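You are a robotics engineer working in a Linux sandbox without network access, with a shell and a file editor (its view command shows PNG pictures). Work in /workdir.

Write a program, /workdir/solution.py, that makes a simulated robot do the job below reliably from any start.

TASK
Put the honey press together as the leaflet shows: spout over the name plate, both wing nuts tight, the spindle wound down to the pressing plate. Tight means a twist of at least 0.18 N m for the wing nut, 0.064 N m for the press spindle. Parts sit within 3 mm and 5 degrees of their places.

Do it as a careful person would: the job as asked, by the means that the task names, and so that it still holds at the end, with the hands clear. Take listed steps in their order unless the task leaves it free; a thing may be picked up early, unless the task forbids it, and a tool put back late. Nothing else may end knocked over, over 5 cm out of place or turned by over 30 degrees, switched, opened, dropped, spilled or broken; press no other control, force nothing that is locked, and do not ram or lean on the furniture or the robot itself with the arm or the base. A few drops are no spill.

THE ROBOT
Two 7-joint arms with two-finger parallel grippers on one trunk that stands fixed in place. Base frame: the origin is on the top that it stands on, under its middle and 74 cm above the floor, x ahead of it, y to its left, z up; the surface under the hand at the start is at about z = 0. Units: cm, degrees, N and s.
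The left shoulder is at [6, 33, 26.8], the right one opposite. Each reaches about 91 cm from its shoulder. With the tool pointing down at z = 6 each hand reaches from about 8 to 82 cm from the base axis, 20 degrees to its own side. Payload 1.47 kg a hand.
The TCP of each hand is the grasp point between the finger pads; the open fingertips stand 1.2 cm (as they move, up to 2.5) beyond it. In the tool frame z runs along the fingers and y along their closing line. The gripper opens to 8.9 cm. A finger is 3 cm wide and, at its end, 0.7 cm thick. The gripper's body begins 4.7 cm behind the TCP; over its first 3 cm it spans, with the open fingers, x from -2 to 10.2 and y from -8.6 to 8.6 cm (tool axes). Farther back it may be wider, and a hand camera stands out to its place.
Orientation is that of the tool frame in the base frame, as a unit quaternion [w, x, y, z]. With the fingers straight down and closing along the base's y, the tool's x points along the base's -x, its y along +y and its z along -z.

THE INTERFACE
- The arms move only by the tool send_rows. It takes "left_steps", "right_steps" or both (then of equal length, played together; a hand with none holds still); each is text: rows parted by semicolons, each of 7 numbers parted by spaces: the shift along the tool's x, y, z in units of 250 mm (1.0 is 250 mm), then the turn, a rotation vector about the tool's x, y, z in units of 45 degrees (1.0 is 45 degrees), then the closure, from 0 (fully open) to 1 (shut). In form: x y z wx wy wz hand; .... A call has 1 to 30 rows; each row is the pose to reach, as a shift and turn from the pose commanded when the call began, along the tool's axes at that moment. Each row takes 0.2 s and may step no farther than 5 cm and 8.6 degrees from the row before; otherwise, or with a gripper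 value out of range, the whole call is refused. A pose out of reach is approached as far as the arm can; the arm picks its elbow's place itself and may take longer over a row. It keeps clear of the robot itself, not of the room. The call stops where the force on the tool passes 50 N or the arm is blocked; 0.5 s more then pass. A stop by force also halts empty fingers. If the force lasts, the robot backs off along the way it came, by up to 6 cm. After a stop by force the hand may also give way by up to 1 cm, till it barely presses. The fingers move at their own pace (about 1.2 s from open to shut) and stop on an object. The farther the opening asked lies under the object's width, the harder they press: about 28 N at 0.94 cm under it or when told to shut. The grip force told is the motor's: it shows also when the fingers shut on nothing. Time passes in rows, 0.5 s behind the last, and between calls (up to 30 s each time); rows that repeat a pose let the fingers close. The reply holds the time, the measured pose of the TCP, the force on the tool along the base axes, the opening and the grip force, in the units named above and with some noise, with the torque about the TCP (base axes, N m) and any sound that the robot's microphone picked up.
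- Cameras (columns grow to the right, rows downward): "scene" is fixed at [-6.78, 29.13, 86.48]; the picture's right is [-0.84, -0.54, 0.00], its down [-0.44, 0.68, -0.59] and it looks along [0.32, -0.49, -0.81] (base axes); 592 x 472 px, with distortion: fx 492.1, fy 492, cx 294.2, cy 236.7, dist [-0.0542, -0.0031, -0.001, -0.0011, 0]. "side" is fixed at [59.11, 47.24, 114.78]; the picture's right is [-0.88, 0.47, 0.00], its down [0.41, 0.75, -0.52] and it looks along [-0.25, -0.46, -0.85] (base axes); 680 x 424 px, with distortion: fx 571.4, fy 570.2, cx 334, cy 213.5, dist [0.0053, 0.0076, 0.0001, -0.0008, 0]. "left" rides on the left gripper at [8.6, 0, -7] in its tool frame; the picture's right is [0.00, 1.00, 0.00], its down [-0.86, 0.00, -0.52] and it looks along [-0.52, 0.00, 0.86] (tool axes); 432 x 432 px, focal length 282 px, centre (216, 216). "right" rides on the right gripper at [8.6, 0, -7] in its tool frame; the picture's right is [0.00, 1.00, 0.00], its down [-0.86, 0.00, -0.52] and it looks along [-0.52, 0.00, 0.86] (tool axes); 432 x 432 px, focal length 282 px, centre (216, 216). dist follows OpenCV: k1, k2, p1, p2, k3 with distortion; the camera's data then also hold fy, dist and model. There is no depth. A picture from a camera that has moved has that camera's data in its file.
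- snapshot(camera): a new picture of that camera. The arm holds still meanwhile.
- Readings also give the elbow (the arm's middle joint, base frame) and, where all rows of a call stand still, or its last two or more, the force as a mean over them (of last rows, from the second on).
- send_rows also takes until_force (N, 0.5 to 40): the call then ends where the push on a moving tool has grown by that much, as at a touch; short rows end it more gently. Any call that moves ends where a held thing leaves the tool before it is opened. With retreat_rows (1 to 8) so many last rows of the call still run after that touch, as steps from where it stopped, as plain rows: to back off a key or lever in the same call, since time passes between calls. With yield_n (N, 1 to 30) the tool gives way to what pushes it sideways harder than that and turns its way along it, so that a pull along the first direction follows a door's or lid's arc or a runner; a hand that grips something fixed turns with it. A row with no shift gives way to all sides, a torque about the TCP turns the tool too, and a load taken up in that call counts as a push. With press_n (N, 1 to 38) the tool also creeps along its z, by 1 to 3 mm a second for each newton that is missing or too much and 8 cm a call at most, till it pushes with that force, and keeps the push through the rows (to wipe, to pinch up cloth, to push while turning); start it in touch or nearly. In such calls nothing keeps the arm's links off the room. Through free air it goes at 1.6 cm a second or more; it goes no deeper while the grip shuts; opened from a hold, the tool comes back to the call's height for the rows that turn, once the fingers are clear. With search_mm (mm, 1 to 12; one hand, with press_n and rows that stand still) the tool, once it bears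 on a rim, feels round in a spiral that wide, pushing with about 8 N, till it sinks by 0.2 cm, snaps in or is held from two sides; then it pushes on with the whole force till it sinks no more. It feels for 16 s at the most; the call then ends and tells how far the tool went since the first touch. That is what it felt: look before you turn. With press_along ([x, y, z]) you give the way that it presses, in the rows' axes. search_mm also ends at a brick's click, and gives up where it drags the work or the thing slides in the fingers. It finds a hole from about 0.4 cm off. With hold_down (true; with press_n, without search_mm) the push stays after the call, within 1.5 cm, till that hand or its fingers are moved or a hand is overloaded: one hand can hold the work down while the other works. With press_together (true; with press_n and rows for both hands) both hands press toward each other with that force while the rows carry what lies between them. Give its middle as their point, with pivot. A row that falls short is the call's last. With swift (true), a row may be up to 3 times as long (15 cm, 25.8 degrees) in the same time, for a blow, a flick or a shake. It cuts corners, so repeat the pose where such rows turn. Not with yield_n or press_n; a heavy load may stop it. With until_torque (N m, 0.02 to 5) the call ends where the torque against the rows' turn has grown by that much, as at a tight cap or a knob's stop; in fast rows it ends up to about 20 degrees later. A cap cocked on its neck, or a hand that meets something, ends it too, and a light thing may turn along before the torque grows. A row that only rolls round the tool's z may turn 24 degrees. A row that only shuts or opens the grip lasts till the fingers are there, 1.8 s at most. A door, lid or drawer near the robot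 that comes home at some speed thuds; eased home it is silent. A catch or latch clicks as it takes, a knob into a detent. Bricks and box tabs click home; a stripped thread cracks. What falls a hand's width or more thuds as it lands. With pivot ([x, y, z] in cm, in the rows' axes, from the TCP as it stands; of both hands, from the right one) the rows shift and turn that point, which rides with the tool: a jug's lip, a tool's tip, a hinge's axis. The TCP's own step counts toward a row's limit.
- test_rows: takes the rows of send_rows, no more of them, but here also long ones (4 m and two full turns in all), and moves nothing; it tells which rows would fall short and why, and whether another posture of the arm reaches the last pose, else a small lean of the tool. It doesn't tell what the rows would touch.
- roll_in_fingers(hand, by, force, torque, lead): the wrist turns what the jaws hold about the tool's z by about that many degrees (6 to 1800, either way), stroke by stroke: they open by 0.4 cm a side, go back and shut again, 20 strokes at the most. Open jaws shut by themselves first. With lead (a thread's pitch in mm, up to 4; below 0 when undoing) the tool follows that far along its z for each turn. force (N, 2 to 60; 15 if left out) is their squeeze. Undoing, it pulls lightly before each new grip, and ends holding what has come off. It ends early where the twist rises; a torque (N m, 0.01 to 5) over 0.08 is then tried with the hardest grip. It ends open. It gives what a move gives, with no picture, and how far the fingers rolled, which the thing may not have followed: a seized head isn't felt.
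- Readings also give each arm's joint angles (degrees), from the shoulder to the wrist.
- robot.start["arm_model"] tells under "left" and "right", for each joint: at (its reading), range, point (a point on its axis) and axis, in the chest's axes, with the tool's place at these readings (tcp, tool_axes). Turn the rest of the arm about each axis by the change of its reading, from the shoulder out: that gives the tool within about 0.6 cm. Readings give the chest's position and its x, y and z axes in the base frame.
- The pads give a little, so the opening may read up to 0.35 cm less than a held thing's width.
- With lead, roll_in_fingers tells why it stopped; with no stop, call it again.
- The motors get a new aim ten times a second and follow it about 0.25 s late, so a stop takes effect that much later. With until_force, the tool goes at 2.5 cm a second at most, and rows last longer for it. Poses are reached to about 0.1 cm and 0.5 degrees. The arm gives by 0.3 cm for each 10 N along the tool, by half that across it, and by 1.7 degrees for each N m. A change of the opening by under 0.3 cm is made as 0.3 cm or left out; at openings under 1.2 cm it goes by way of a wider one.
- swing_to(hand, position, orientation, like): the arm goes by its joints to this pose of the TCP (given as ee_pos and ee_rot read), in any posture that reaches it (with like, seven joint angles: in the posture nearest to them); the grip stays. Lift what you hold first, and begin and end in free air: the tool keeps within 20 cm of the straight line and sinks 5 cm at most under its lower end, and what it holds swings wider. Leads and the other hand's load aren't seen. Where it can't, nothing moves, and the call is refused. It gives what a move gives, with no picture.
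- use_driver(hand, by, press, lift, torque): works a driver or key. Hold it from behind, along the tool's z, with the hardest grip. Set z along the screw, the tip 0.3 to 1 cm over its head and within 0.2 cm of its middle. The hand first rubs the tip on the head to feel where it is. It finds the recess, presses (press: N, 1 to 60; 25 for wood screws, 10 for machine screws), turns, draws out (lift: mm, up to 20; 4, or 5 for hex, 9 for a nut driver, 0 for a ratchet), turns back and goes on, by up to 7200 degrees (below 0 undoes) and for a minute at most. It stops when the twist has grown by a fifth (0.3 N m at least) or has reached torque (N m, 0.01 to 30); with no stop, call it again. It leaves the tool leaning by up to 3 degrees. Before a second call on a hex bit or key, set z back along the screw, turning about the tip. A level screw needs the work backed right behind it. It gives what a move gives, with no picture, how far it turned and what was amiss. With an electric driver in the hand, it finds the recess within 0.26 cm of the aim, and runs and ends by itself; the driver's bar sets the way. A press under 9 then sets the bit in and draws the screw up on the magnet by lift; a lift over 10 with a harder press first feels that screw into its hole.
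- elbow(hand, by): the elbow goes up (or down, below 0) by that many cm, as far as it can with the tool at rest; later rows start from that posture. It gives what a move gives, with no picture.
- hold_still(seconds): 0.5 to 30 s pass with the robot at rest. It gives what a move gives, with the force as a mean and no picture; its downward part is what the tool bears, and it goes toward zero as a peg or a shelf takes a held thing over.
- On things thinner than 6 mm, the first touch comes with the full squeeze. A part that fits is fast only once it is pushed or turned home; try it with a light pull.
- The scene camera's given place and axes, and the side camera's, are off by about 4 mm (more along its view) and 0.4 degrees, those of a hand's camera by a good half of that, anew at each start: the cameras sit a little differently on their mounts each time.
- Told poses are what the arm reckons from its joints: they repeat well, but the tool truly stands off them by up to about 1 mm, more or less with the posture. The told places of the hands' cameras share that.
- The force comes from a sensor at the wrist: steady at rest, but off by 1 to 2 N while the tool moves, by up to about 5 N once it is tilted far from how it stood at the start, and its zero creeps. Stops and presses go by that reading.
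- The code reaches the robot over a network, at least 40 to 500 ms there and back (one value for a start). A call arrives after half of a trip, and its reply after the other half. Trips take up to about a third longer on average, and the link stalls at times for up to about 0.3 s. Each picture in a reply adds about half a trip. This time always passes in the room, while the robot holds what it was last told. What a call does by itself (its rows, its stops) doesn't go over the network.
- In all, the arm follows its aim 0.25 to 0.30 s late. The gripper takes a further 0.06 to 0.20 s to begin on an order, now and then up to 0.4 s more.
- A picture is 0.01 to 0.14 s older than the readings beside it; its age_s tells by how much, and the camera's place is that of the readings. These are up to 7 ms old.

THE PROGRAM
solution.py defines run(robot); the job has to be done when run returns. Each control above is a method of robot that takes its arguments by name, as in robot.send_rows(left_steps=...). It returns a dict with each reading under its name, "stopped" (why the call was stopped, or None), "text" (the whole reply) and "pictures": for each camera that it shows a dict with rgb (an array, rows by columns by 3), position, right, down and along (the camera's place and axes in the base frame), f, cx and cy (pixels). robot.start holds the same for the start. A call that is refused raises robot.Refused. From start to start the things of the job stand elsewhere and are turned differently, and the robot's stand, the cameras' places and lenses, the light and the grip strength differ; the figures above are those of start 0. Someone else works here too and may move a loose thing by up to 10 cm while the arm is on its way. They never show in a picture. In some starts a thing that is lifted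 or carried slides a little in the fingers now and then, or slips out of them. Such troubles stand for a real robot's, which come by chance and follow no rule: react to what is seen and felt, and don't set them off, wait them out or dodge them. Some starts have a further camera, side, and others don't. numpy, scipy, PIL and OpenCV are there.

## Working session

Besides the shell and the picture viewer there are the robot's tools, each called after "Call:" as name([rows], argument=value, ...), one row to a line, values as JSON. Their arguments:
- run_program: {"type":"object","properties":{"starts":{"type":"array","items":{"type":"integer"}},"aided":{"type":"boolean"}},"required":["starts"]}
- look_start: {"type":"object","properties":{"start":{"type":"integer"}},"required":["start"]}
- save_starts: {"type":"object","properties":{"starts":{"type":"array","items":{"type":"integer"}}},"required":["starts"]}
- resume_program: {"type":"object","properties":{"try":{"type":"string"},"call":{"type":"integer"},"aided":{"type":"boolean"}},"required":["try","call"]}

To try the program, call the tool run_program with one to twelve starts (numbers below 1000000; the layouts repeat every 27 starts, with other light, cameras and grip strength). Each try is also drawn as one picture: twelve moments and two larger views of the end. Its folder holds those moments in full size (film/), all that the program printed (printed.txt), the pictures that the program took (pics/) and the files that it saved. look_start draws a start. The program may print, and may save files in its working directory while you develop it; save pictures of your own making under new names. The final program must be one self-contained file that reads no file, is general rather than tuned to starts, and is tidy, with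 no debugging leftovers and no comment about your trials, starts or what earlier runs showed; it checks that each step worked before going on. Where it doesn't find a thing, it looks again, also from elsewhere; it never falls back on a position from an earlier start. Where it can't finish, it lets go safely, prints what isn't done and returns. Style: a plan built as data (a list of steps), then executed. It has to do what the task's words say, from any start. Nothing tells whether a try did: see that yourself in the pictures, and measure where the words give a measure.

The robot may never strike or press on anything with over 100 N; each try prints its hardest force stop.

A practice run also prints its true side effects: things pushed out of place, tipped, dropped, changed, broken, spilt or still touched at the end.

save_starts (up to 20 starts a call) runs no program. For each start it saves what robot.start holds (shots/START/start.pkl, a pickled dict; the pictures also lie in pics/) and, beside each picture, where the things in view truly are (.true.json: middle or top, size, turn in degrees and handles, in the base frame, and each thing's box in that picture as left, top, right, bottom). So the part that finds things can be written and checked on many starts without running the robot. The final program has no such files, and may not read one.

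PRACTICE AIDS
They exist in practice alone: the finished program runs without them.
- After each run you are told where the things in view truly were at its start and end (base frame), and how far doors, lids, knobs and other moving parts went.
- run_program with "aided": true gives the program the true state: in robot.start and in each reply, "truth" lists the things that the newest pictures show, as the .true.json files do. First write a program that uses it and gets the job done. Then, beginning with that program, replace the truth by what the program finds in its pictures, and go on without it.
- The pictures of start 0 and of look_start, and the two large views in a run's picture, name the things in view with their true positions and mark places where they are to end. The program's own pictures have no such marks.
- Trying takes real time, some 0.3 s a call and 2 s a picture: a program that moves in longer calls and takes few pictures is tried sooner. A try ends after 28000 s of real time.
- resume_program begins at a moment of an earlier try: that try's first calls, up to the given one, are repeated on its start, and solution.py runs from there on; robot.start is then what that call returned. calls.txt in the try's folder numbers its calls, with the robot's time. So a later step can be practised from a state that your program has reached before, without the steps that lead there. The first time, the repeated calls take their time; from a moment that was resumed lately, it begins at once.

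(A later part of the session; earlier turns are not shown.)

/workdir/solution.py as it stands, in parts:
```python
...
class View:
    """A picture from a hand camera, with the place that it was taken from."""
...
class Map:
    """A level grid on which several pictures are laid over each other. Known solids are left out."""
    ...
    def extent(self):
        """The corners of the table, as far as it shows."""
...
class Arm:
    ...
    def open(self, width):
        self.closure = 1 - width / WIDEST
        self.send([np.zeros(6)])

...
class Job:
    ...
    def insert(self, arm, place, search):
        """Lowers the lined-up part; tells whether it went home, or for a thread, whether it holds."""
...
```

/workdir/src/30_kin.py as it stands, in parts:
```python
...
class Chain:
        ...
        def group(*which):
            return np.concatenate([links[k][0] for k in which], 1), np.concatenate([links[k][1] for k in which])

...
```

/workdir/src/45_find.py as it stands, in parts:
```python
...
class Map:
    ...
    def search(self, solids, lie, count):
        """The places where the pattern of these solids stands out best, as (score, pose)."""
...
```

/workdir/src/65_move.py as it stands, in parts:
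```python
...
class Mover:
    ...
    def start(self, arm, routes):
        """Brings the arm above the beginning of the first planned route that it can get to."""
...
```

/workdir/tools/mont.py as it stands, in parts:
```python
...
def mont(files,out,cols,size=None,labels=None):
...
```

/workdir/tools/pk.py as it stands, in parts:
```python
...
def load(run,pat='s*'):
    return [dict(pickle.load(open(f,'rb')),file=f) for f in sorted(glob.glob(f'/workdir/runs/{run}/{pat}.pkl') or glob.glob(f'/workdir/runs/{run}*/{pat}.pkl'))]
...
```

View /workdir/runs/034_start273/film.png

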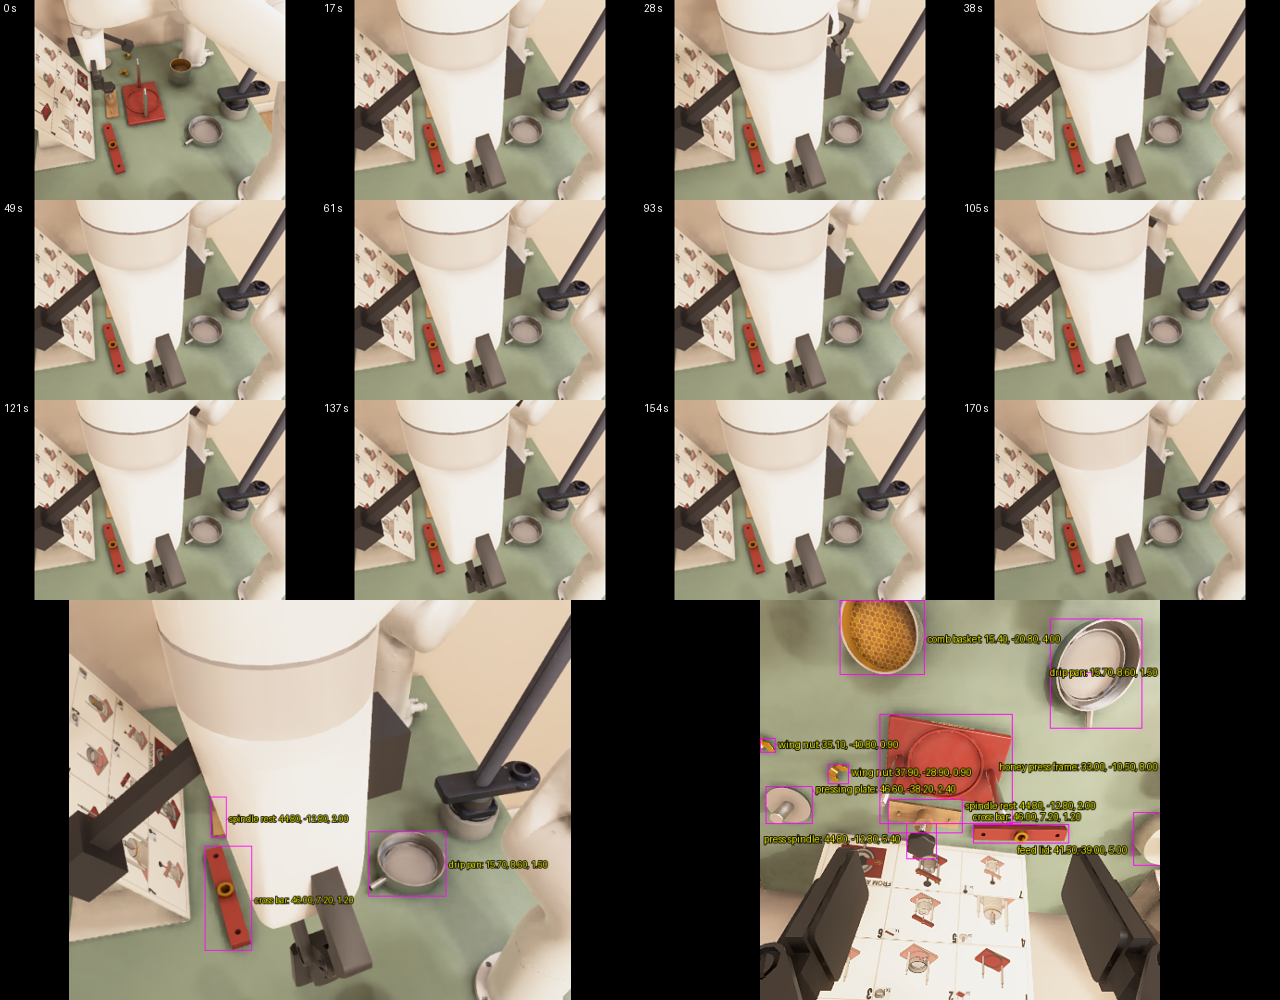

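```bash
cd /workdir && cat dev/trace.py dev/aid.py | head -150; cat src/30_kin.py
```

```text
# ---- development wrapper
import traceback
_run = run
def _truth(spy):
    return true_world(spy.last.get('truth') or []) if spy.last.get('truth') else {}
def _fmt(T):
    return '%s h%.1f l%.1f' % (T[:3, 3], heading(T), lean(T)) + (' r%.0f' % np.degrees(np.arcsin(T[2, 0])) if lean(T) > 45 else '')
def _err(spy, name, T):
    L = _truth(spy).get(kind_of(name))
    if not L: return ''
    P = min(L, key=lambda P: apart(P, T)[0])
    return 'err%s dh%.1f' % (T[:3, 3] - P[:3, 3], wrap(heading(T) - heading(P), 180))
def _trace(cls, name, after=None):
    f = getattr(cls, name)
    def g(self, *a, **k):
        SPY.depth += 1; t0 = time.process_time()
        if after is None: log('%s> %s %s' % ('>' * SPY.depth, name, [x for x in a if isinstance(x, (str, int, float))])); SPY.tag = name
        try:
            r = f(self, *a, **k)
            if after: after(self, r, *a)
            return r
        except Setback as e:
            log('%s! %s: %s' % ('!' * SPY.depth, name, e)); raise
        finally:
            SPY.depth -= 1
    setattr(cls, name, g)
_fit_pose = fit_pose
def fit_pose(*a, **k):
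    SPY.fit = _fit_pose(*a, **k); SPY.fits = SPY.fits[-300:] + [SPY.fit]; return SPY.fit
def _sup(): return 'sup %.2f n%d d%s' % (SPY.fit.support, SPY.fit.count, SPY.fit.values)
for n in ('prepare', 'clear_way', 'mount', 'take', 'set_down', 'run_errand', 'put_on', 'line_up', 'insert', 'sits', 'reach_round', 'wind', 'recover', 'clear_hands', 'let_go', 'review'):
    _trace(Job, n)
for n in ('survey', 'calibrate', 'name_plate', 'inspect'):
    _trace(Scout, n)
_Fit = Fit
def _best(T):
    f = min((f for f in SPY.fits), key=lambda f: sum(apart(f.pose, T)))
    return 'sup %.2f n%d' % (f.support, f.count)
def _see(s, r, views, lw, singly=None):
    f = SPY.fits[-2 if singly else -1]
    log('    press', _fmt(r['frame']), 'sup %.2f n%d d%s' % (f.support, f.count, f.values), _err(SPY, 'frame', r['frame']))
    if singly: log('    below', singly, _fmt(r[singly]), _sup(), _err(SPY, singly, r[singly]))
_trace(Scout, 'refit', lambda s, r, name, *a: log('    refit', name, _fmt(r), _sup(), _err(SPY, name, r)))
_trace(Scout, 'see_press', _see)
_trace(Scout, 'in_hand', lambda s, r, arm, *a: log('    in hand', arm.held, _fmt(arm.tool @ arm.load), 'sups', np.array([f.support for f in SPY.fits[-11:]]), 'n%d' % SPY.fit.count, 'd', difference(arm.grip.at @ arm.load, np.eye(4)), _err(SPY, arm.held, arm.tool @ arm.load)))
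_trace(Scout, 'inspect', lambda s, r, name: log('    inspected', name, _fmt(s.poses[name]), _best(s.poses[name]), _err(SPY, name, s.poses[name])))
_trace(Scout, 'calibrate', lambda s, r, arm: log('    mount', arm.mount))
_trace(Scout, 'survey', lambda s, r: [log('    found', n, _fmt(T), _best(T)) for n, T in s.poses.items()] + [log('    corner', s.bench.corner, 'clutter', [(c.at[:2, 3], round(c.radius, 1)) for c in s.bench.clutter])])
def _errand(s, r, name, grips, *a):
    log('    errand', name, len(grips), 'spot' if a else 'seat', *((r.arm.side, 'tilt %.0f w%.1f' % (180 - lean(s.poses[name] @ r.grip.at), r.grip.width), 'q', r.routes[0].posture.round(),
        *(('lift %.0f to' % (r.stages[0][2, 3] - s.poses[name][2, 3]), _fmt(r.stages[-1])) if r.stages else ())) if r else ('none',)))
_trace(Job, 'errand_to_seat', _errand); _trace(Job, 'errand_to_spot', _errand)
_trace(Job, 'sits', lambda s, r, name: log('    sits', name, r))
_picture = Arm.picture
def picture(self):
    SPY.extra = {'poses': dict(SPY.job.poses), 'mount': self.mount, 'held': self.held, 'load': self.load, 'corner': SPY.job.bench.corner, 'mounted': set(SPY.job.scout.mounted),
                 'tubes': [(c.at[:2, 3], c.radius, c.span[1]) for c in SPY.job.bench.clutter if c.radius], 'grip': self.grip and vars(self.grip)}
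    return _picture(self)
Arm.picture = picture
_init = Job.__init__
def init(self, robot):
    _init(self, robot); SPY.job = self
Job.__init__ = init
def run(robot):
    global SPY
    SPY = Spy(robot); SPY.depth = 0; SPY.fits = []
    try: _run(SPY)
    except Exception:
        log(traceback.format_exc()); print(traceback.format_exc()[-600:])
    print('calls', SPY.n, 'cpu %.0f' % time.process_time())

# ---- development helpers
import pickle, time, re
np.set_printoptions(precision=2, suppress=True, linewidth=170)
import builtins
def log(*a):
    with open('log.txt', 'a') as f: builtins.print(*a, file=f)
class Spy:
    """Logs calls and stores pictures with readings."""
    def __init__(s, robot):
        s._r = robot; s.start = robot.start; s.Refused = robot.Refused; s.n = 0; s.last = dict(robot.start); s.tag = ''; s.quiet = False; s.extra = {}
    def __getattr__(s, fn):
        def f(**kw):
            try: r = getattr(s._r, fn)(**kw); s.n += 1
            except s.Refused as e:
                log('REFUSED after #%d' % s.n, fn, str(e)[:90], {k: np.round(v, 1) if isinstance(v, list) else str(v)[:60] for k, v in kw.items()}, s.last.get(kw.get('hand', 'right') + '_joint angles')); raise
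            s.last.update({k: v for k, v in r.items() if k != 'pictures'})
            if fn == 'snapshot':
                pickle.dump({'pic': r['pictures'][kw['camera']], 'tag': s.tag, 'cam': kw['camera'], 'extra': s.extra, 'reply': {k: v for k, v in s.last.items() if k not in ('pictures', 'arm_model')}}, open('s%04d_%s.pkl' % (s.n, s.tag), 'wb'))
                return r
            side = kw.get('hand') or ('left' if 'left_steps' in kw else 'right')
            odd = [l for l in r['text'].split('\n') if l and not re.match(r'(time|left_|right_|chest|stops so far|hardest press|(left|right) joints allow)', l)]
            opts = {k: v for k, v in kw.items() if 'steps' not in k and k not in ('position', 'orientation', 'like', 'hand')}
            if 'time' in r and (not s.quiet or odd or r['stopped']):
                log('  #%d t%.0f %s %s %s p%s F%s T%s w%.2f g%.0f' % (s.n, r['time'], fn, side[0], opts or '', r[side + '_ee_pos'], r[side + '_force'], r[side + '_ft_torque'], r[side + '_gripper_width'], r[side + '_grasp_force']),
                      ('dq %.1f' % np.abs(np.array(kw['like']) - r[side + '_joint angles']).max()) if 'like' in kw else '', ('STOP ' + str(r['stopped'])[:75]) if r['stopped'] else '', ' | '.join(l for l in odd if l != r['stopped']), ('q%s' % r[side + '_joint angles']) if odd or fn == 'swing_to' else '')
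            return r
        return f
NAMES = {'drip pan': 'pan', 'comb basket': 'basket', 'pressing plate': 'plate', 'cross bar': 'bar', 'wing nut': 'nut', 'press spindle': 'spindle', 'spindle rest': 'rest', 'honey press frame': 'frame', 'honey press leaflet': 'leaflet'}
def true_pose(t):
    k = NAMES[t['name']]; c = t['centre']; yaw = t['yaw']
    if k == 'frame': return standing(c[0], c[1], 0, yaw + 90)
    if k == 'leaflet': return standing(c[0], c[1], 0, yaw + 90)
    if k == 'pan': return standing(c[0], c[1], c[2] - 1.5, yaw - 90) @ shift(-1.5)
    return standing(*c, yaw) @ turn('x', t['tilt']) @ shift(z=-t['size'][2] / 2)
def true_world(things):
    W = {}
    for t in things:
        if t['name'] in NAMES: W.setdefault(NAMES[t['name']], []).append(true_pose(t))
    return W

# ---------------------------------------------------------------------------- model of the arms

LINKS = np.array([[0, 0, 0], [0, 0, 0], [0, 0, 29.3], [5.25, 0, 0], [-7.75, 0, 34.25], [0, 0, 0],
                  [-7.6, 0, 9.7], [0, 0, 14.98]])
CAMERA = shift(8.585, 0, -7.008) @ turn('y', -31.13) @ turn('z', 90)
WIDEST = 8.88
# link, one end, other end, radius: of the right arm; the left one is its mirror image
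CAPSULES = [(0, (0, -1.5, 0), (0, 5, 0), 5.3),
            (1, (0, 8, 0), (0, 8, 12), 4.8), (1, (0, 5, 12.5), (0, 0, 12.5), 5.0), (1, (0, 0, 16), (0, 0, 19), 4.7),
            (2, (0, 0, -7), (4, 0, -2), 4.7), (2, (5.25, 1, 0), (5.25, -5, 0), 4.9),
            (3, (0, -7.5, 0), (-7.75, -7.5, 9), 4.3), (3, (-7.75, -4, 9.5), (-7.75, 0, 9.5), 4.6),
            (3, (-7.75, 0, 13), (-7.75, 0, 18), 4.3),
            (4, (0, -1, -14), (0, -6, -7), 3.7), (4, (0, -6.3, -3.5), (0, -6.3, 0), 3.7),
            (5, (0, -3, 0), (0, 1.5, 0), 4.2), (5, (-4, 0, 0), (-7.6, 0, -1), 4.2), (5, (-7.6, 0, 2), (-7.6, 0, 9), 4.1)]
MAST = [((0, 0, 0), (0, 0, 5), 5.0), ((7, 0, 8), (-11, 0, 10), 3.5), ((0.5, 0, 10), (-16.5, 0, 70), 2.4),
        ((-15, 0, 76), (-11, 0, 83), 7.0)]
# margins to the room: of the links, the hand's body, the fingers and the travelling hand; to the robot itself
LINK_MARGIN, HAND_MARGIN, FINGER_MARGIN, TRAVEL_MARGIN, SELF_MARGIN = 1.8, 0.7, 0.08, 2.2, 1.0


def beads(a, b, radius, gap=3.5):
    """Spheres (x, y, z, radius) that fill a capsule."""
    count = 1 + math.ceil(math.dist(a, b) / gap)
    return np.c_[np.linspace(a, b, count), np.full(count, radius)]


def fingertip(opening):
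    """How far the fingertips stand beyond the TCP."""
    return math.sqrt(5.5 ** 2 - (opening / 2 - 0.89) ** 2) - 3.0


def finger_spheres(opening):
    y, z = opening / 2, fingertip(opening)
    side = [(x, y + 0.35, z - back, 0.35) for x in np.linspace(-1.2, 1.2, 5) for back in (0.35, 0.95)]
    side += [(x, y + 0.6, z - back, 0.6) for x in (-0.95, 0, 0.95) for back in (1.5, 2.5, 3.5)]
    return np.array([(x, s * y, z, r) for x, y, z, r in side for s in (-1, 1)])


def hand_spheres(opening):
    y, z = opening / 2, fingertip(opening)
    a = math.radians(40.2) - math.asin((y - 0.89) / 5.5)
    knuckle = (3.5 + 4.4 * math.cos(a) - 2.4 * math.sin(a), -9.1 + 4.4 * math.sin(a) + 2.4 * math.cos(a))
    side = [(0, y + 1.3, z - 5, 1.4), (0, (y + 1.3 + knuckle[0]) / 2, (z - 5 + knuckle[1]) / 2, 1.4),
            (0, *knuckle, 1.3), (0, 1.2, -6.7, 2.1), (0, 3.6, -6.7, 2.1), (1.3, 4.7, -5.5, 0.8),
            (-1.3, 4.7, -5.5, 0.8), (0, 2.7, -9.5, 2.9), (0, 1.2, -12.5, 3.9), (0, 4.8, -16.5, 1.3)]
    middle = [(8.7, 0, -8.3, 2.8), (5.3, 0, -11, 1.4), (-4, 0, -10, 2.6), (-4, 0, -13, 2.6), (0, 0, -9, 3.0)]
    return np.array([(x, s * y, z, r) for x, y, z, r in side for s in (-1, 1)] + middle)


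def hand_solids(opening):
    """What of the hand gets in the way of its camera."""
    y, z = opening / 2, fingertip(opening)
    return [box((-1.6, 1.6), sorted((s * (y - 0.08), s * (y + thick))), span) for s in (-1, 1)
            for thick, span in ((0.85, (z - 1, z + 0.1)), (1.35, (z - 4.3, z - 0.7)), (4.5, (-8, z - 4)))]


def carried(frames, spheres):
    """The spheres' middles for each of many poses."""
    return (frames[:, :3, :3] @ spheres[:, :3].T + frames[:, :3, 3:]).transpose(0, 2, 1)


def room_gap(middles, radii, solids):
    """For each set of spheres, its least distance from the solids that are near."""
    gap = np.full(len(middles), np.inf)
    low, high = np.array([solid.bounds for solid in solids]).transpose(1, 0, 2)[..., None]
    near = np.maximum(middles.min(1).T - high, low - middles.max(1).T).max(1) < radii.max() + 3
    for solid, sets in zip(solids, near):
        if sets.any():
            gap[sets] = np.minimum(gap[sets], (solid.distance(middles[sets]) - radii).min(1))
    return gap


def sphere_gap(middles, radii, others, other_radii):
    """For each set of spheres, its least distance from the other spheres that are near."""
    others = np.broadcast_to(others, (len(middles), *others.shape[-2:]))
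    outside = np.maximum(middles.min(1, keepdims=True) - others, others - middles.max(1, keepdims=True)).clip(0)
    sets, near = np.nonzero(np.linalg.norm(outside, axis=2) < other_radii + radii.max() + 3)
    between = middles[sets] - others[sets, near, None]
    gap = np.full(len(middles), np.inf)
    np.minimum.at(gap, sets, (np.sqrt(np.einsum('ijk,ijk->ij', between, between)) - radii).min(1) - other_radii[near])
    return gap


class Room:
    """What an arm must keep clear of: solids, the table first, and spheres of the robot's other parts.

    A hand that travels has a load, which may be empty, and keeps a wider margin.
    """

    def __init__(self, solids, robot, openings, margin, load=None):
        self.solids, self.robot, self.margin, self.travel = solids, robot, margin, load is not None
        self.body = np.concatenate([hand_spheres(w) for w in openings] + [load] * self.travel)
        self.fingers = np.concatenate([finger_spheres(w) for w in openings])
        self.hand = np.r_[self.body, self.fingers[::3]]

    def hand_gap(self, tools):
        """Clearance of the hand and its load at many tool poses."""
        spheres = self.hand if self.travel else self.body
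        middles = carried(tools, spheres)
        gaps = [room_gap(middles, spheres[:, 3] + self.margin, self.solids),
                sphere_gap(middles, spheres[:, 3] + SELF_MARGIN, self.robot[:, :3], self.robot[:, 3])]
        if not self.travel:
            middles, radii = carried(tools, self.fingers), self.fingers[:, 3] + FINGER_MARGIN
            table = room_gap(middles, radii - 0.25, self.solids[:1])    # the fingertips may touch it
            gaps += [4 * room_gap(middles, radii, self.solids[1:]), np.where(table < 0, table, np.inf)]
        return np.min(gaps, 0)

    def route_gap(self, corners, step):
        """The hand's least clearance along each of many routes, given by their corner poses."""
        return self.hand_gap(sampled(corners, step).reshape(-1, 4, 4)).reshape(len(corners), -1).min(1)


class Chain:
    """Kinematics and shape of one arm. Its methods take many postures at once."""

    def __init__(self, model, chest):
        self.shoulder = np.array(model['point'][0]) + chest
        mirror = math.copysign(1, model['axis'][0][2])
        self.signs = np.array([mirror, 1, mirror, 1, mirror, 1, mirror])
        self.limits = np.array(model['range'], float).T
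        self.spheres = [np.concatenate([beads(a, b, r) for k, a, b, r in CAPSULES if k == link]) * [1, mirror, 1, 1]
                        for link in range(6)]
        x, y, z = self.shoulder
        self.column = np.r_[beads((x, y, 2), (x, y, z - 5), 4.8), [(x, y, -1, 6.6)]]
        self.starts = self.random_postures(200)

    def random_postures(self, count):
        return np.random.default_rng(1).uniform([-110, -70, -90, 50, -150, 10, -170],
                                                [130, 50, 90, 150, 150, 130, 170], (count, 7))

    def frames(self, q):
        """The frames of the seven links and of the tool."""
        angles = np.radians(np.atleast_2d(q) * self.signs)
        T = np.tile(pose(self.shoulder), (len(angles), 1, 1))
        frames = np.empty((len(angles), 8, 4, 4))
        for k, (c, s) in enumerate(zip(np.cos(angles).T[:, :, None], np.sin(angles).T[:, :, None])):
            T[:, :3, 3] += T[:, :3, :3] @ LINKS[k]
            i, j = (2, 0) if k % 2 else (0, 1)
            T[:, :3, i], T[:, :3, j] = c * T[:, :3, i] + s * T[:, :3, j], c * T[:, :3, j] - s * T[:, :3, i]
            frames[:, k] = T
        frames[:, 7] = T @ (pose(LINKS[7]) @ turn('z', 180))
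        return frames

    def jacobian(self, frames):
        """The transposed Jacobians, with 20 cm counted as one radian."""
        axes = np.stack([frames[:, j, :3, 2 - j % 2] for j in range(7)], 1) * self.signs[:, None]
        return np.concatenate([np.cross(axes, frames[:, 7:, :3, 3] - frames[:, :7, :3, 3]) / 20, axes], 2)

    def steadiness(self, q):
        """Below 0 for postures so near to a singular one that the elbow's way cannot be foreseen."""
        J = self.jacobian(self.frames(q))
        return 12 * (np.sqrt(np.abs(np.linalg.eigvalsh(J.transpose(0, 2, 1) @ J)[:, 0])) - 0.2)

    def track(self, q, goals, rounds, damping=1e-4):
        """Goes to the goals with the least joint motion, as the robot does. Gives the miss too."""
        for k in range(rounds + 1):
            frames = self.frames(q)
            tool = frames[:, 7]
            spin = Rotation.from_matrix(goals[:, :3, :3] @ tool[:, :3, :3].transpose(0, 2, 1)).as_rotvec()
            error = np.c_[(goals[:, :3, 3] - tool[:, :3, 3]) / 20, spin]
            if k == rounds:
                return q, 20 * np.linalg.norm(error, axis=1)
            J = self.jacobian(frames)
            step = (J @ np.linalg.solve(J.transpose(0, 2, 1) @ J + damping * np.eye(6), error[..., None]))[..., 0]
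            q = q + np.degrees(step / np.maximum(1, np.abs(step).max(1, keepdims=True) / 0.6))

    def body(self, q, opening):
        """All spheres of the arm in one posture."""
        frames = self.frames(q)[0]
        groups = list(zip(frames, self.spheres)) + [(frames[7], hand_spheres(opening)),
                                                    (frames[7], finger_spheres(opening)[::5])]
        return np.concatenate([np.c_[apply(T, s[:, :3]), s[:, 3]] for T, s in groups])

    def clearance(self, q, room):
        """By how much each posture keeps its margins; below 0 it does not."""
        frames = self.frames(q)
        links = [(carried(frames[:, k], s), s[:, 3]) for k, s in enumerate(self.spheres)]
        links.append((carried(frames[:, 7], room.hand), room.hand[:, 3]))

        def group(*which):
            return np.concatenate([links[k][0] for k in which], 1), np.concatenate([links[k][1] for k in which])

        arm, radii = group(1, 2, 3, 4, 5)
        gaps = [room.hand_gap(frames[:, 7]), room_gap(arm, radii + LINK_MARGIN, room.solids),
                sphere_gap(arm, radii + SELF_MARGIN, room.robot[:, :3], room.robot[:, 3]),
                sphere_gap(*group(3, 4, 5, 6), self.column[:, :3], self.column[:, 3] + SELF_MARGIN),
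                sphere_gap(*group(4, 5, 6), *group(0, 1)) - SELF_MARGIN,
                sphere_gap(*group(6), *group(2, 3)) - SELF_MARGIN,
                np.minimum(q - self.limits[0] - 8, self.limits[1] - 8 - q).min(1) / 8,
                (q[:, 3] - 35) / 8]
        return np.min(gaps, 0)

    def follow(self, q, tools, room):
        """Runs each posture along its row of tool poses; gives the last posture and least clearance."""
        q, gap = q.copy(), np.full(len(q), np.inf)
        for k in range(tools.shape[1]):
            alive = np.flatnonzero(gap > -1)
            if not len(alive):
                break
            q[alive], miss = self.track(q[alive], tools[alive, k], 2)
            gap[alive] = np.min([gap[alive], np.where(miss < 0.1, self.steadiness(q[alive]), -9),
                                 self.clearance(q[alive], room)], 0)
        return q, gap

    def way(self, start, goal, room, tilt=180):
        """Postures between which the joints may move in straight lines from start to goal."""
        ends = np.array([start, goal])
        end_gaps = np.minimum(self.clearance(ends, room), 1.0) - 0.15
        pointing = self.frames(ends)[:, 7, :3, 2]
        upright = np.cos(min(np.pi, np.arccos(np.clip(-pointing[:, 2].max(), -1, 1)) + np.radians(tilt)))

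        def free(q):
            away = np.abs(q[:, None] - ends).max(2)
            need = np.minimum(end_gaps + np.maximum(away - 6, 0) / 15, 1.0).min(1)
            return (self.clearance(q, room) >= need) & (-self.frames(q)[:, 7, 2, 2] >= upright)

        def line(a, b):
            return np.linspace(a, b, 2 + int(np.max(np.abs(b - a) * [2, 2, 2, 2, 1, 1, 0.6]) / 5))

        if free(line(start, goal)).all():
            return [goal]
        rng = np.random.default_rng(2)
        for spread, unfold in ((1.0, 0), (2.0, 0), (1.0, 60), (2.0, 60)):
            nodes = start + (goal - start) * rng.uniform(-0.2, 1.2, (500, 1)).clip(0, 1) \
                + rng.normal(0, spread, (500, 7)) * rng.uniform(4, 20, (500, 1))
            nodes[:, 3] -= rng.uniform(0, unfold, 500)
            nodes = np.r_[ends, nodes[free(nodes) & (self.steadiness(nodes) > 0)][:160]]
            lengths = np.linalg.norm((nodes[:, None] - nodes) * [1, 1, 1, 1, 0.7, 0.7, 0.4], axis=2) + 15
            checked = set()
            for _ in range(500):
                cost, before = dijkstra(lengths, indices=0, return_predecessors=True)
                if not np.isfinite(cost[1]):
                    break
                path = [1]
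                while path[0]:
                    path.insert(0, before[path[0]])
                for a, b in zip(path, path[1:]):
                    if (a, b) not in checked and not free(line(nodes[a], nodes[b])).all():
                        lengths[a, b] = lengths[b, a] = 0
                        break
                    checked.add((a, b))
                else:
                    return list(nodes[path[1:]])
        return None


def sampled(corners, step=2.5, angle=12):
    """Tool poses along many routes, each given by its corner poses."""
    corners = np.array(corners)
    tools = [corners[:, 0]]
    for A, B in zip(corners.transpose(1, 0, 2, 3), corners.transpose(1, 0, 2, 3)[1:]):
        move = B[:, :3, 3] - A[:, :3, 3]
        spin = Rotation.from_matrix(A[:, :3, :3].transpose(0, 2, 1) @ B[:, :3, :3]).as_rotvec(degrees=True)
        count = max(1, math.ceil(max(np.linalg.norm(move, axis=1).max() / step,
                                     np.linalg.norm(spin, axis=1).max() / angle)))
        for t in np.arange(1, count + 1) / count:
            T = A.copy()
            T[:, :3, 3] += t * move
            T[:, :3, :3] = A[:, :3, :3] @ Rotation.from_rotvec(t * spin, degrees=True).as_matrix()
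            tools.append(T)
    return np.stack(tools, 1)


def crowding(gap):
    """The cost of little clearance."""
    return 3 * np.exp(-np.clip(gap, 0, 3))


@dataclass
class Route:
    """Tool poses to pass in straight lines, what they stand for, and the posture found for the first."""
    corners: list
    cost: float = 0.0
    choice: object = None
    posture: np.ndarray = None
    straight: bool = False


def solve(chain, now, routes, room, travel, effort, batch=20):
    """The routes that the arm can run, best first. The room 'travel' holds for the way there, and
    effort is the number of postures that are tried for each batch of routes."""
    tools = sampled([route.corners for route in routes])
    gap = room.hand_gap(tools.reshape(-1, 4, 4)).reshape(len(routes), -1).min(1)
    gap = np.minimum(gap, travel.hand_gap(tools[:, 0]))
    here, room_now = chain.frames(now)[0, 7], chain.clearance(now[None], travel)[0]
    own = np.array([route.cost for route in routes])
    least = own + crowding(gap)
    turning = np.array([apart(here, T)[1] for T in tools[:, 0]])
    order = [k for k in np.argsort(least + turning / 300, kind='stable') if gap[k] >= 0]

    def rate(q, which, straight):
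        _, gaps = chain.follow(q, tools[which], room)
        costs = own[which] + crowding(gaps) + 0.5 * (not straight) + np.abs(q - now) @ [1, 1, 1, 1, 1, 1, 0.3] / 250 \
            + np.maximum(np.abs(q) - [130, 55, 130, 155, 130, 130, 135], 0).sum(1) / 30 + 2.5 * (q[:, 5] < 0)
        return [Route(routes[k].corners, cost, routes[k].choice, posture, straight)
                for k, cost, posture, left in zip(which, costs, q, gaps) if left >= 0]

    def settled(k, slack):
        return found and min(route.cost for route in found) < least[k] + slack

    found = []
    for first in range(0, len(order), batch):
        chosen = np.array(order[first:first + batch])
        if settled(chosen[0], 3):
            break
        q, gaps = chain.follow(np.tile(now, (len(chosen), 1)), sampled([[here, T] for T in tools[chosen, 0]])[:, 1:], travel)
        good = (gaps >= min(0.3, room_now - 0.1)) & (turning[chosen] < 150)
        found += rate(q[good], chosen[good], True)
        if settled(chosen[0], 1.3):
            break
        seeds = np.r_[[now], chain.starts[:effort // len(chosen)]]
        which = np.repeat(chosen, len(seeds))
        q, _ = chain.track(np.tile(seeds, (len(chosen), 1)), tools[which, 0], 14, 1e-2)
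        q, miss = chain.track(wrap(q), tools[which, 0], 2)
        good = (miss < 0.05) & np.all((q > chain.limits[0]) & (q < chain.limits[1]), 1)
        found += rate(q[good], which[good], False)
    return sorted(found, key=lambda route: route.cost)
```

```bash
cd /workdir && cat src/40_vision.py | head -90; cat runs/034_start273/pics/010_right.json; python3 tools/mont.py 2>&1 | head -3; cat tools/mont.py
```

```text
# ---------------------------------------------------------------------------- pictures

def pick_up(image, pixels):
    """The image's values at an array of pixel places, which has three axes."""
    pixels = np.float32(pixels)
    return cv2.remap(image, pixels[..., 0], pixels[..., 1], cv2.INTER_LINEAR, borderMode=cv2.BORDER_REPLICATE)


def ramp(value, low, high):
    return np.clip((value - low) / (high - low), 0, 1)


def sort_colours(rgb):
    """How well each pixel matches each colour, judged against the green of the table."""
    red, green, blue = np.log(cv2.GaussianBlur(rgb, (0, 0), 0.8) + 8).transpose(2, 0, 1)
    a, b = red - green, blue - green
    greenish = (np.abs(a + b + 0.27) < 0.13) & (np.abs(a) < 0.25)
    a, b, light = (v - np.median(v[greenish] if greenish.any() else v) for v in (a, b, green))
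    table = ramp(a + b, 0.14, 0.08) * ramp(b, -0.22, -0.12) * ramp(np.exp(red) - 8, 248, 238)
    grey = (1 - table) * ramp(a, 0.28, 0.2) * ramp(b, -0.1, -0.03)
    amber = ramp(b, -0.24, -0.4)
    wood = ramp(a, 0.14, 0.2) * ramp(b, -0.04, -0.1) * (1 - amber)
    return {'other': 1 - table, 'grey': grey, 'black': grey * ramp(light, -0.15, -0.45), 'amber': amber,
            'wood': wood, 'yellow': amber + wood, 'red': ramp(a, 0.2, 0.35) * ramp(b, -0.18, -0.08)}


def stencil(shape, outlines):
    """A mask that is 1 within the hull of each set of pixel places."""
    mask = np.zeros(shape, np.uint8)
    for outline in outlines:
        cv2.fillConvexPoly(mask, cv2.convexHull(np.int32(np.clip(outline, -3000, 3000) * 16)), 1, shift=4)
    return mask


class View:
    """A picture from a hand camera, with the place that it was taken from."""

    def __init__(self, picture, arm):
        self.arm = arm
        self.rgb = np.float32(picture['rgb'])
        axes = Rotation.from_matrix(np.array([picture['right'], picture['down'], picture['along']]).T).as_matrix()
        self.told = pose(picture['position'], axes)
        self.tool = self.told @ inverse(CAMERA)
        self.focal, self.middle = picture['f'], np.array([picture['cx'], picture['cy']]) - 0.5
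        self.size = np.array(self.rgb.shape[1::-1])
        smooth = cv2.GaussianBlur(self.rgb, (0, 0), 0.6)
        smooth /= np.median(smooth.reshape(-1, 3), 0).clip(70)
        self.contrast = smooth @ np.float32([[0.2, 0.9, 0.3], [0.3, -0.9, 0.3], [0.15, 0, -0.6]])
        self.grain = 1.2 * np.median(np.linalg.norm(np.diff(self.contrast, axis=0), axis=2))
        self.colours = sort_colours(self.rgb)
        self.hand = placed(hand_solids(arm.opening), self.tool)
        self.clear = 1 - np.float32(stencil(self.rgb.shape[:2], [self.project(solid.corners) for solid in self.hand]))

    @property
    def camera(self):
        return self.told @ nudge(self.arm.mount)

    def pixels(self, points):
        """Where points given in the camera's frame show."""
        return self.focal * points[..., :2] / np.maximum(points[..., 2:], 0.5) + self.middle

    def project(self, points):
        return self.pixels(apply(inverse(self.camera), points))

    def inside(self, pixels, rim=2):
        return np.all((pixels > rim) & (pixels < self.size - 1 - rim), -1)

    def sees(self, points, others=()):
        """Which of the points are in the picture and not hidden."""
        seen = apply(inverse(self.camera), points)
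        return self.inside(self.pixels(seen), 4) & (seen[:, 2] > 2) & ~concealed(self.camera[:3, 3], points, [*others, *self.hand])

    def outline(self, solids, T, others=(), step=5):
        """Visible edge points of solids at T (camera frame): in their frame, as pixels, their normals."""
        eye = inverse(T)[:3, 3]
        spacing = step * max(np.linalg.norm(eye), 8) / self.focal
        points, tangents = map(np.concatenate, zip(*[solid.edges(eye, spacing) for solid in solids]))
        keep = self.sees(apply(self.camera @ T, points), others)
        for solid in solids:
            keep[keep] = ~solid.hides(eye, points[keep])
        pixels = self.pixels(apply(T, points[keep]))
        along = unit(self.pixels(apply(T, points[keep] + 0.01 * tangents[keep])) - pixels)
        return points[keep], pixels, along[:, ::-1] * [1, -1]

    def crossings(self, pixels, normals, reach):
        """The four clearest edges on each normal: how far off they lie, and how clear they are (0 to 1)."""
        steps = np.arange(-reach - 2, reach + 2.01, 0.5)
        line = pixels[:, None] + normals[:, None] * steps[:, None]
        aside = (normals[:, ::-1] * [1, -1])[:, None]
{"position": [22.16, -32.03, 50.96], "right": [-0.0037, 1.0, 0.0015], "down": [0.9455, 0.0029, 0.3256], "along": [0.3256, 0.0026, -0.9455], "f": 282.2, "cx": 216.0, "cy": 216.0, "age_s": 0.049}Traceback (most recent call last):
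  File "/workdir/tools/mont.py", line 15, in <module>
    out,cols=sys.argv[1],int(sys.argv[2]); fs=sys.argv[3:]
import sys,cv2,numpy as np
def mont(files,out,cols,size=None,labels=None):
    ims=[cv2.imread(f) if isinstance(f,str) else f for f in files]
    if size is None: size=(max(i.shape[1] for i in ims),max(i.shape[0] for i in ims))
    t=[]
    for k,i in enumerate(ims):
        s=min(size[0]/i.shape[1],size[1]/i.shape[0])
        i=cv2.resize(i,None,fx=s,fy=s,interpolation=cv2.INTER_CUBIC if s>1 else cv2.INTER_AREA)
        c=np.zeros((size[1],size[0],3),np.uint8); c[:min(i.shape[0],size[1]),:min(i.shape[1],size[0])]=i[:size[1],:size[0]]
        if labels: cv2.putText(c,str(labels[k]),(4,16),0,0.55,(0,0,0),3); cv2.putText(c,str(labels[k]),(4,16),0,0.55,(0,255,255),1)
        t.append(c)
    while len(t)%cols: t.append(np.zeros_like(t[0]))
    cv2.imwrite(out,np.vstack([np.hstack(t[i:i+cols]) for i in range(0,len(t),cols)]))
if __name__=='__main__':
    out,cols=sys.argv[1],int(sys.argv[2]); fs=sys.argv[3:]
    mont(fs,out,cols,labels=[f.split('/')[-1][:-4] for f in fs])
```

```bash
cd /workdir && cat > tmp/c1.py <<'E'
import sys,glob,json,numpy as np,cv2,types
sys.path.insert(0,'/workdir'); sys.path.insert(0,'/workdir/tools')
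import solution as S
from mont import mont
class A: opening=8.88; mount=np.zeros(6)
def view(f):
    p=json.load(open(f[:-3]+'json')); p['rgb']=cv2.imread(f)[...,::-1].copy(); return S.View(p,A)
if __name__=='__main__':
    fs=sorted(glob.glob(sys.argv[1]+'/pics/*_right.png'))[1:7]
    vs=[];ims=[]
    for f in fs:
        vs.append(view(f))
        m=S.Map(vs,(0,-90),(95,40),0.4,[])
        print(f[-13:],m.extent())
        ims.append(cv2.imread(f))
    for v in vs: ims.append(cv2.cvtColor(np.uint8(255*v.colours['other']),cv2.COLOR_GRAY2BGR))
    mont(ims,'tmp/m.png',4)
E
python3 tmp/c1.py runs/034_start273
```

```text
010_right.png (array([  5.6, -48. ]), array([80.8,  9.6]))
018_right.png (array([  5.6, -48. ]), array([80.8, 39.6]))
024_right.png (array([  2.4, -48. ]), array([80.8, 39.6]))
032_right.png (array([  2.4, -48. ]), array([80.8, 39.6]))
038_right.png (array([  2.4, -48. ]), array([80.8, 39.6]))
044_right.png (array([  0. , -61.6]), array([80.8, 39.6]))
```

View /workdir/tmp/m.png

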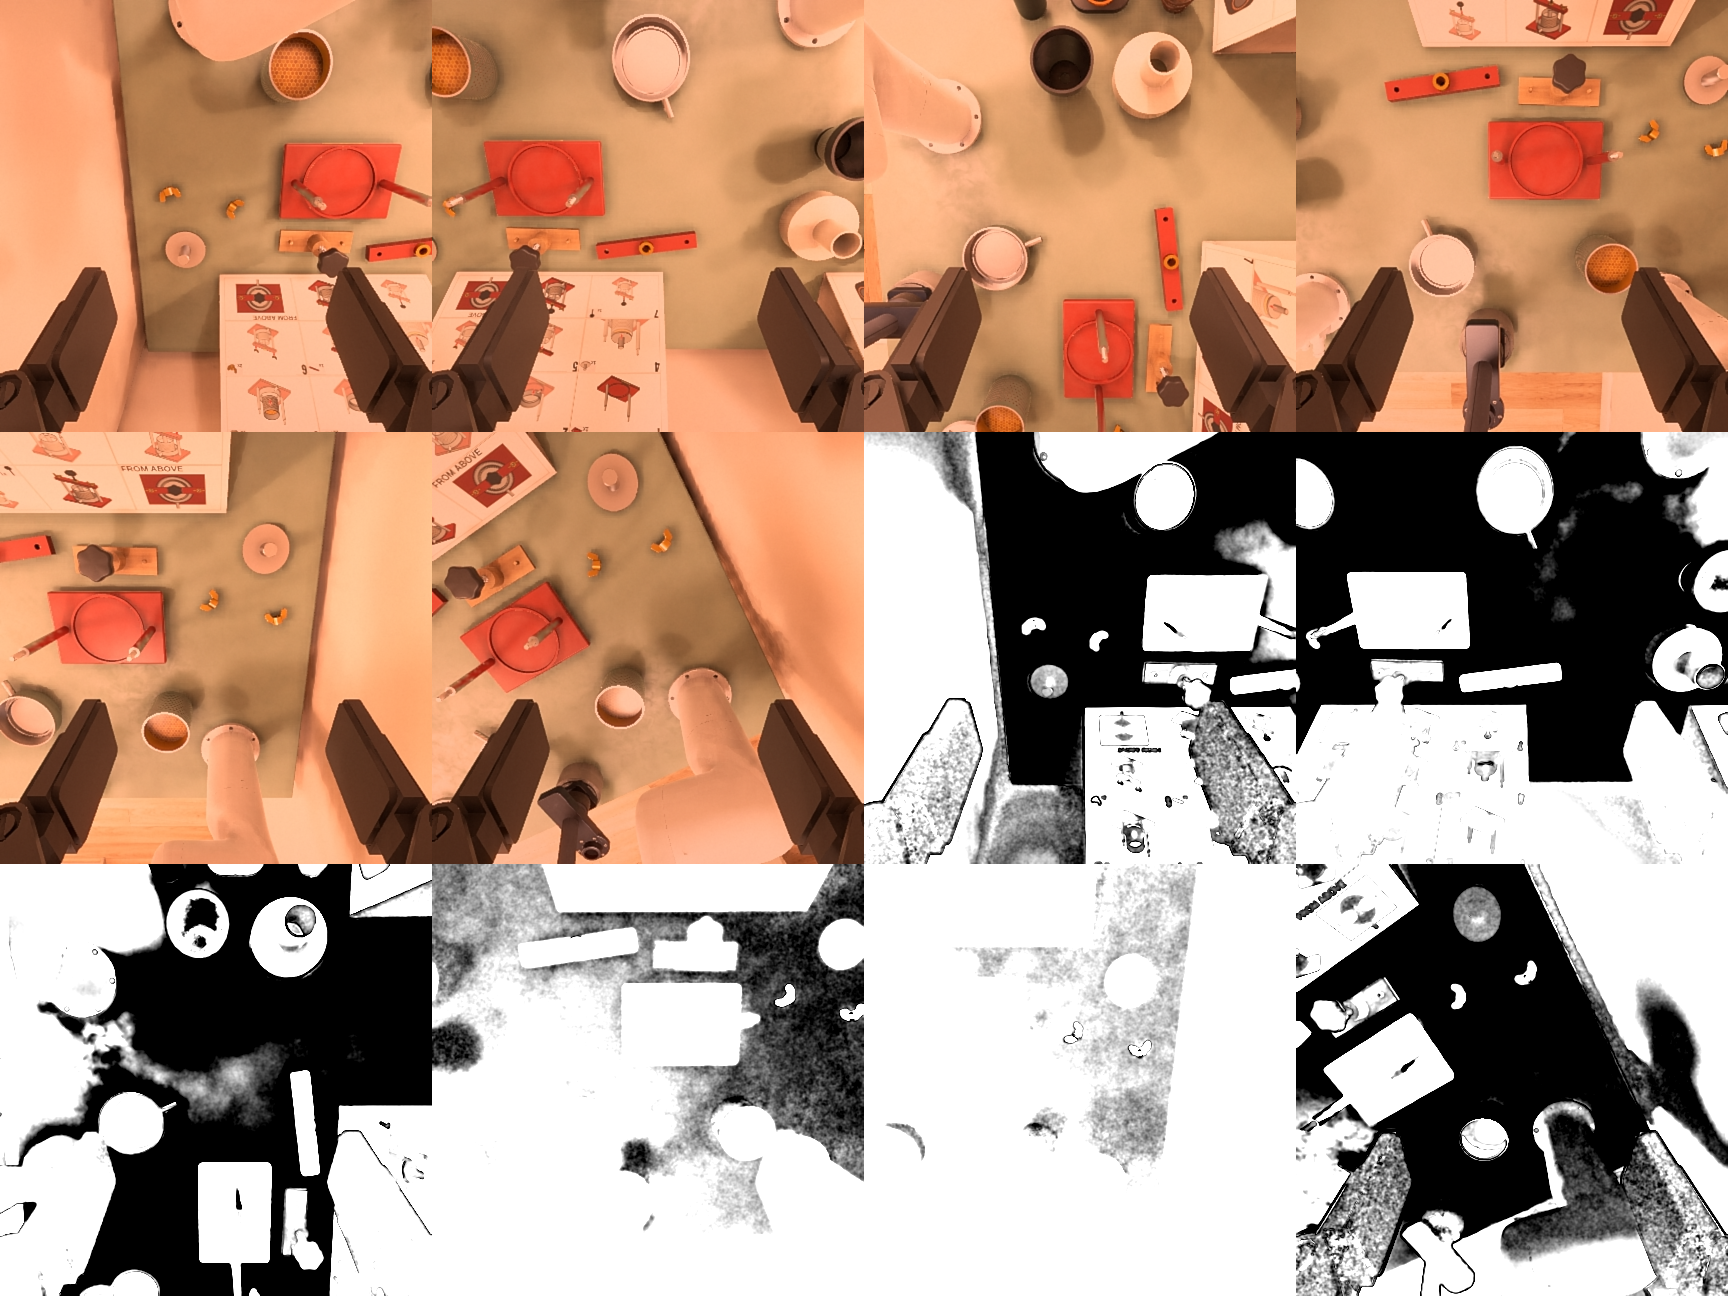

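```bash
cd /workdir && cat > tmp/c2.py <<'E'
import sys,glob,json,re,numpy as np,cv2
from scipy import ndimage
def mode(f):
    rgb=np.float32(cv2.imread(f)[...,::-1]); r,g,b=np.log(cv2.GaussianBlur(rgb,(0,0),1.5)+8).transpose(2,0,1)
    a,b=(r-g)[:280].ravel(),(b-g)[:280].ravel()
    ok=a+b<-0.05
    H,xa,xb=np.histogram2d(a[ok],b[ok],bins=[np.arange(-1,1,.02)]*2); H=ndimage.gaussian_filter(H,1.5)
    i,j=np.unravel_index(H.argmax(),H.shape); A,B=xa[i]+.01,xb[j]+.01
    m=np.hypot(a-A,b-B)<0.06
    return np.median(a[m]),np.median(b[m]),np.exp(np.median(g[:280].ravel()[m]))-8,m.mean()
seen={}
for d in sorted(glob.glob('runs/*_start*')):
    s=int(re.search(r'start(\d+)',d).group(1)); fs=sorted(glob.glob(d+'/pics/*_right.png'),key=lambda f:int(f.split('/')[-1].split('_')[0]))
    if len(fs)>=7 and int(d[5:8])>=12: seen[s]=(d,fs)
rows=[]
for s,(d,fs) in seen.items():
    M=np.array([mode(f) for f in fs[:7]]); L=mode(d+'/pics/000_left.png')
    rows.append((M[1:,0].mean(),s,M,L))
for _,s,M,L in sorted(rows,key=lambda r:r[0]):
    print('%4d start a%.2f b%.2f G%3.0f f%.2f | survey a%.2f(%.2f) b%.2f(%.2f) a+b %.2f G%3.0f(%2.0f) | left a%.2f b%.2f a+b %.2f G%3.0f f%.2f'%(s,*M[0],M[1:,0].mean(),M[1:,0].std(),M[1:,1].mean(),M[1:,1].std(),M[1:,:2].sum(1).mean(),M[1:,2].mean(),M[1:,2].std(),L[0],L[1],L[0]+L[1],L[2],L[3]))
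E
python3 tmp/c2.py
```

```text
[ WARN:0@2.045] global loadsave.cpp:275 findDecoder imread_('runs/023_start1/pics/000_left.png'): can't open/read file: check file path/integrity
Traceback (most recent call last):
  File "/workdir/tmp/c2.py", line 17, in <module>
    M=np.array([mode(f) for f in fs[:7]]); L=mode(d+'/pics/000_left.png')
                                             ~~~~^^^^^^^^^^^^^^^^^^^^^^^^
  File "/workdir/tmp/c2.py", line 4, in mode
    rgb=np.float32(cv2.imread(f)[...,::-1]); r,g,b=np.log(cv2.GaussianBlur(rgb,(0,0),1.5)+8).transpose(2,0,1)
                   ~~~~~~~~~~~~~^^^^^^^^^^
TypeError: 'NoneType' object is not subscriptable
```

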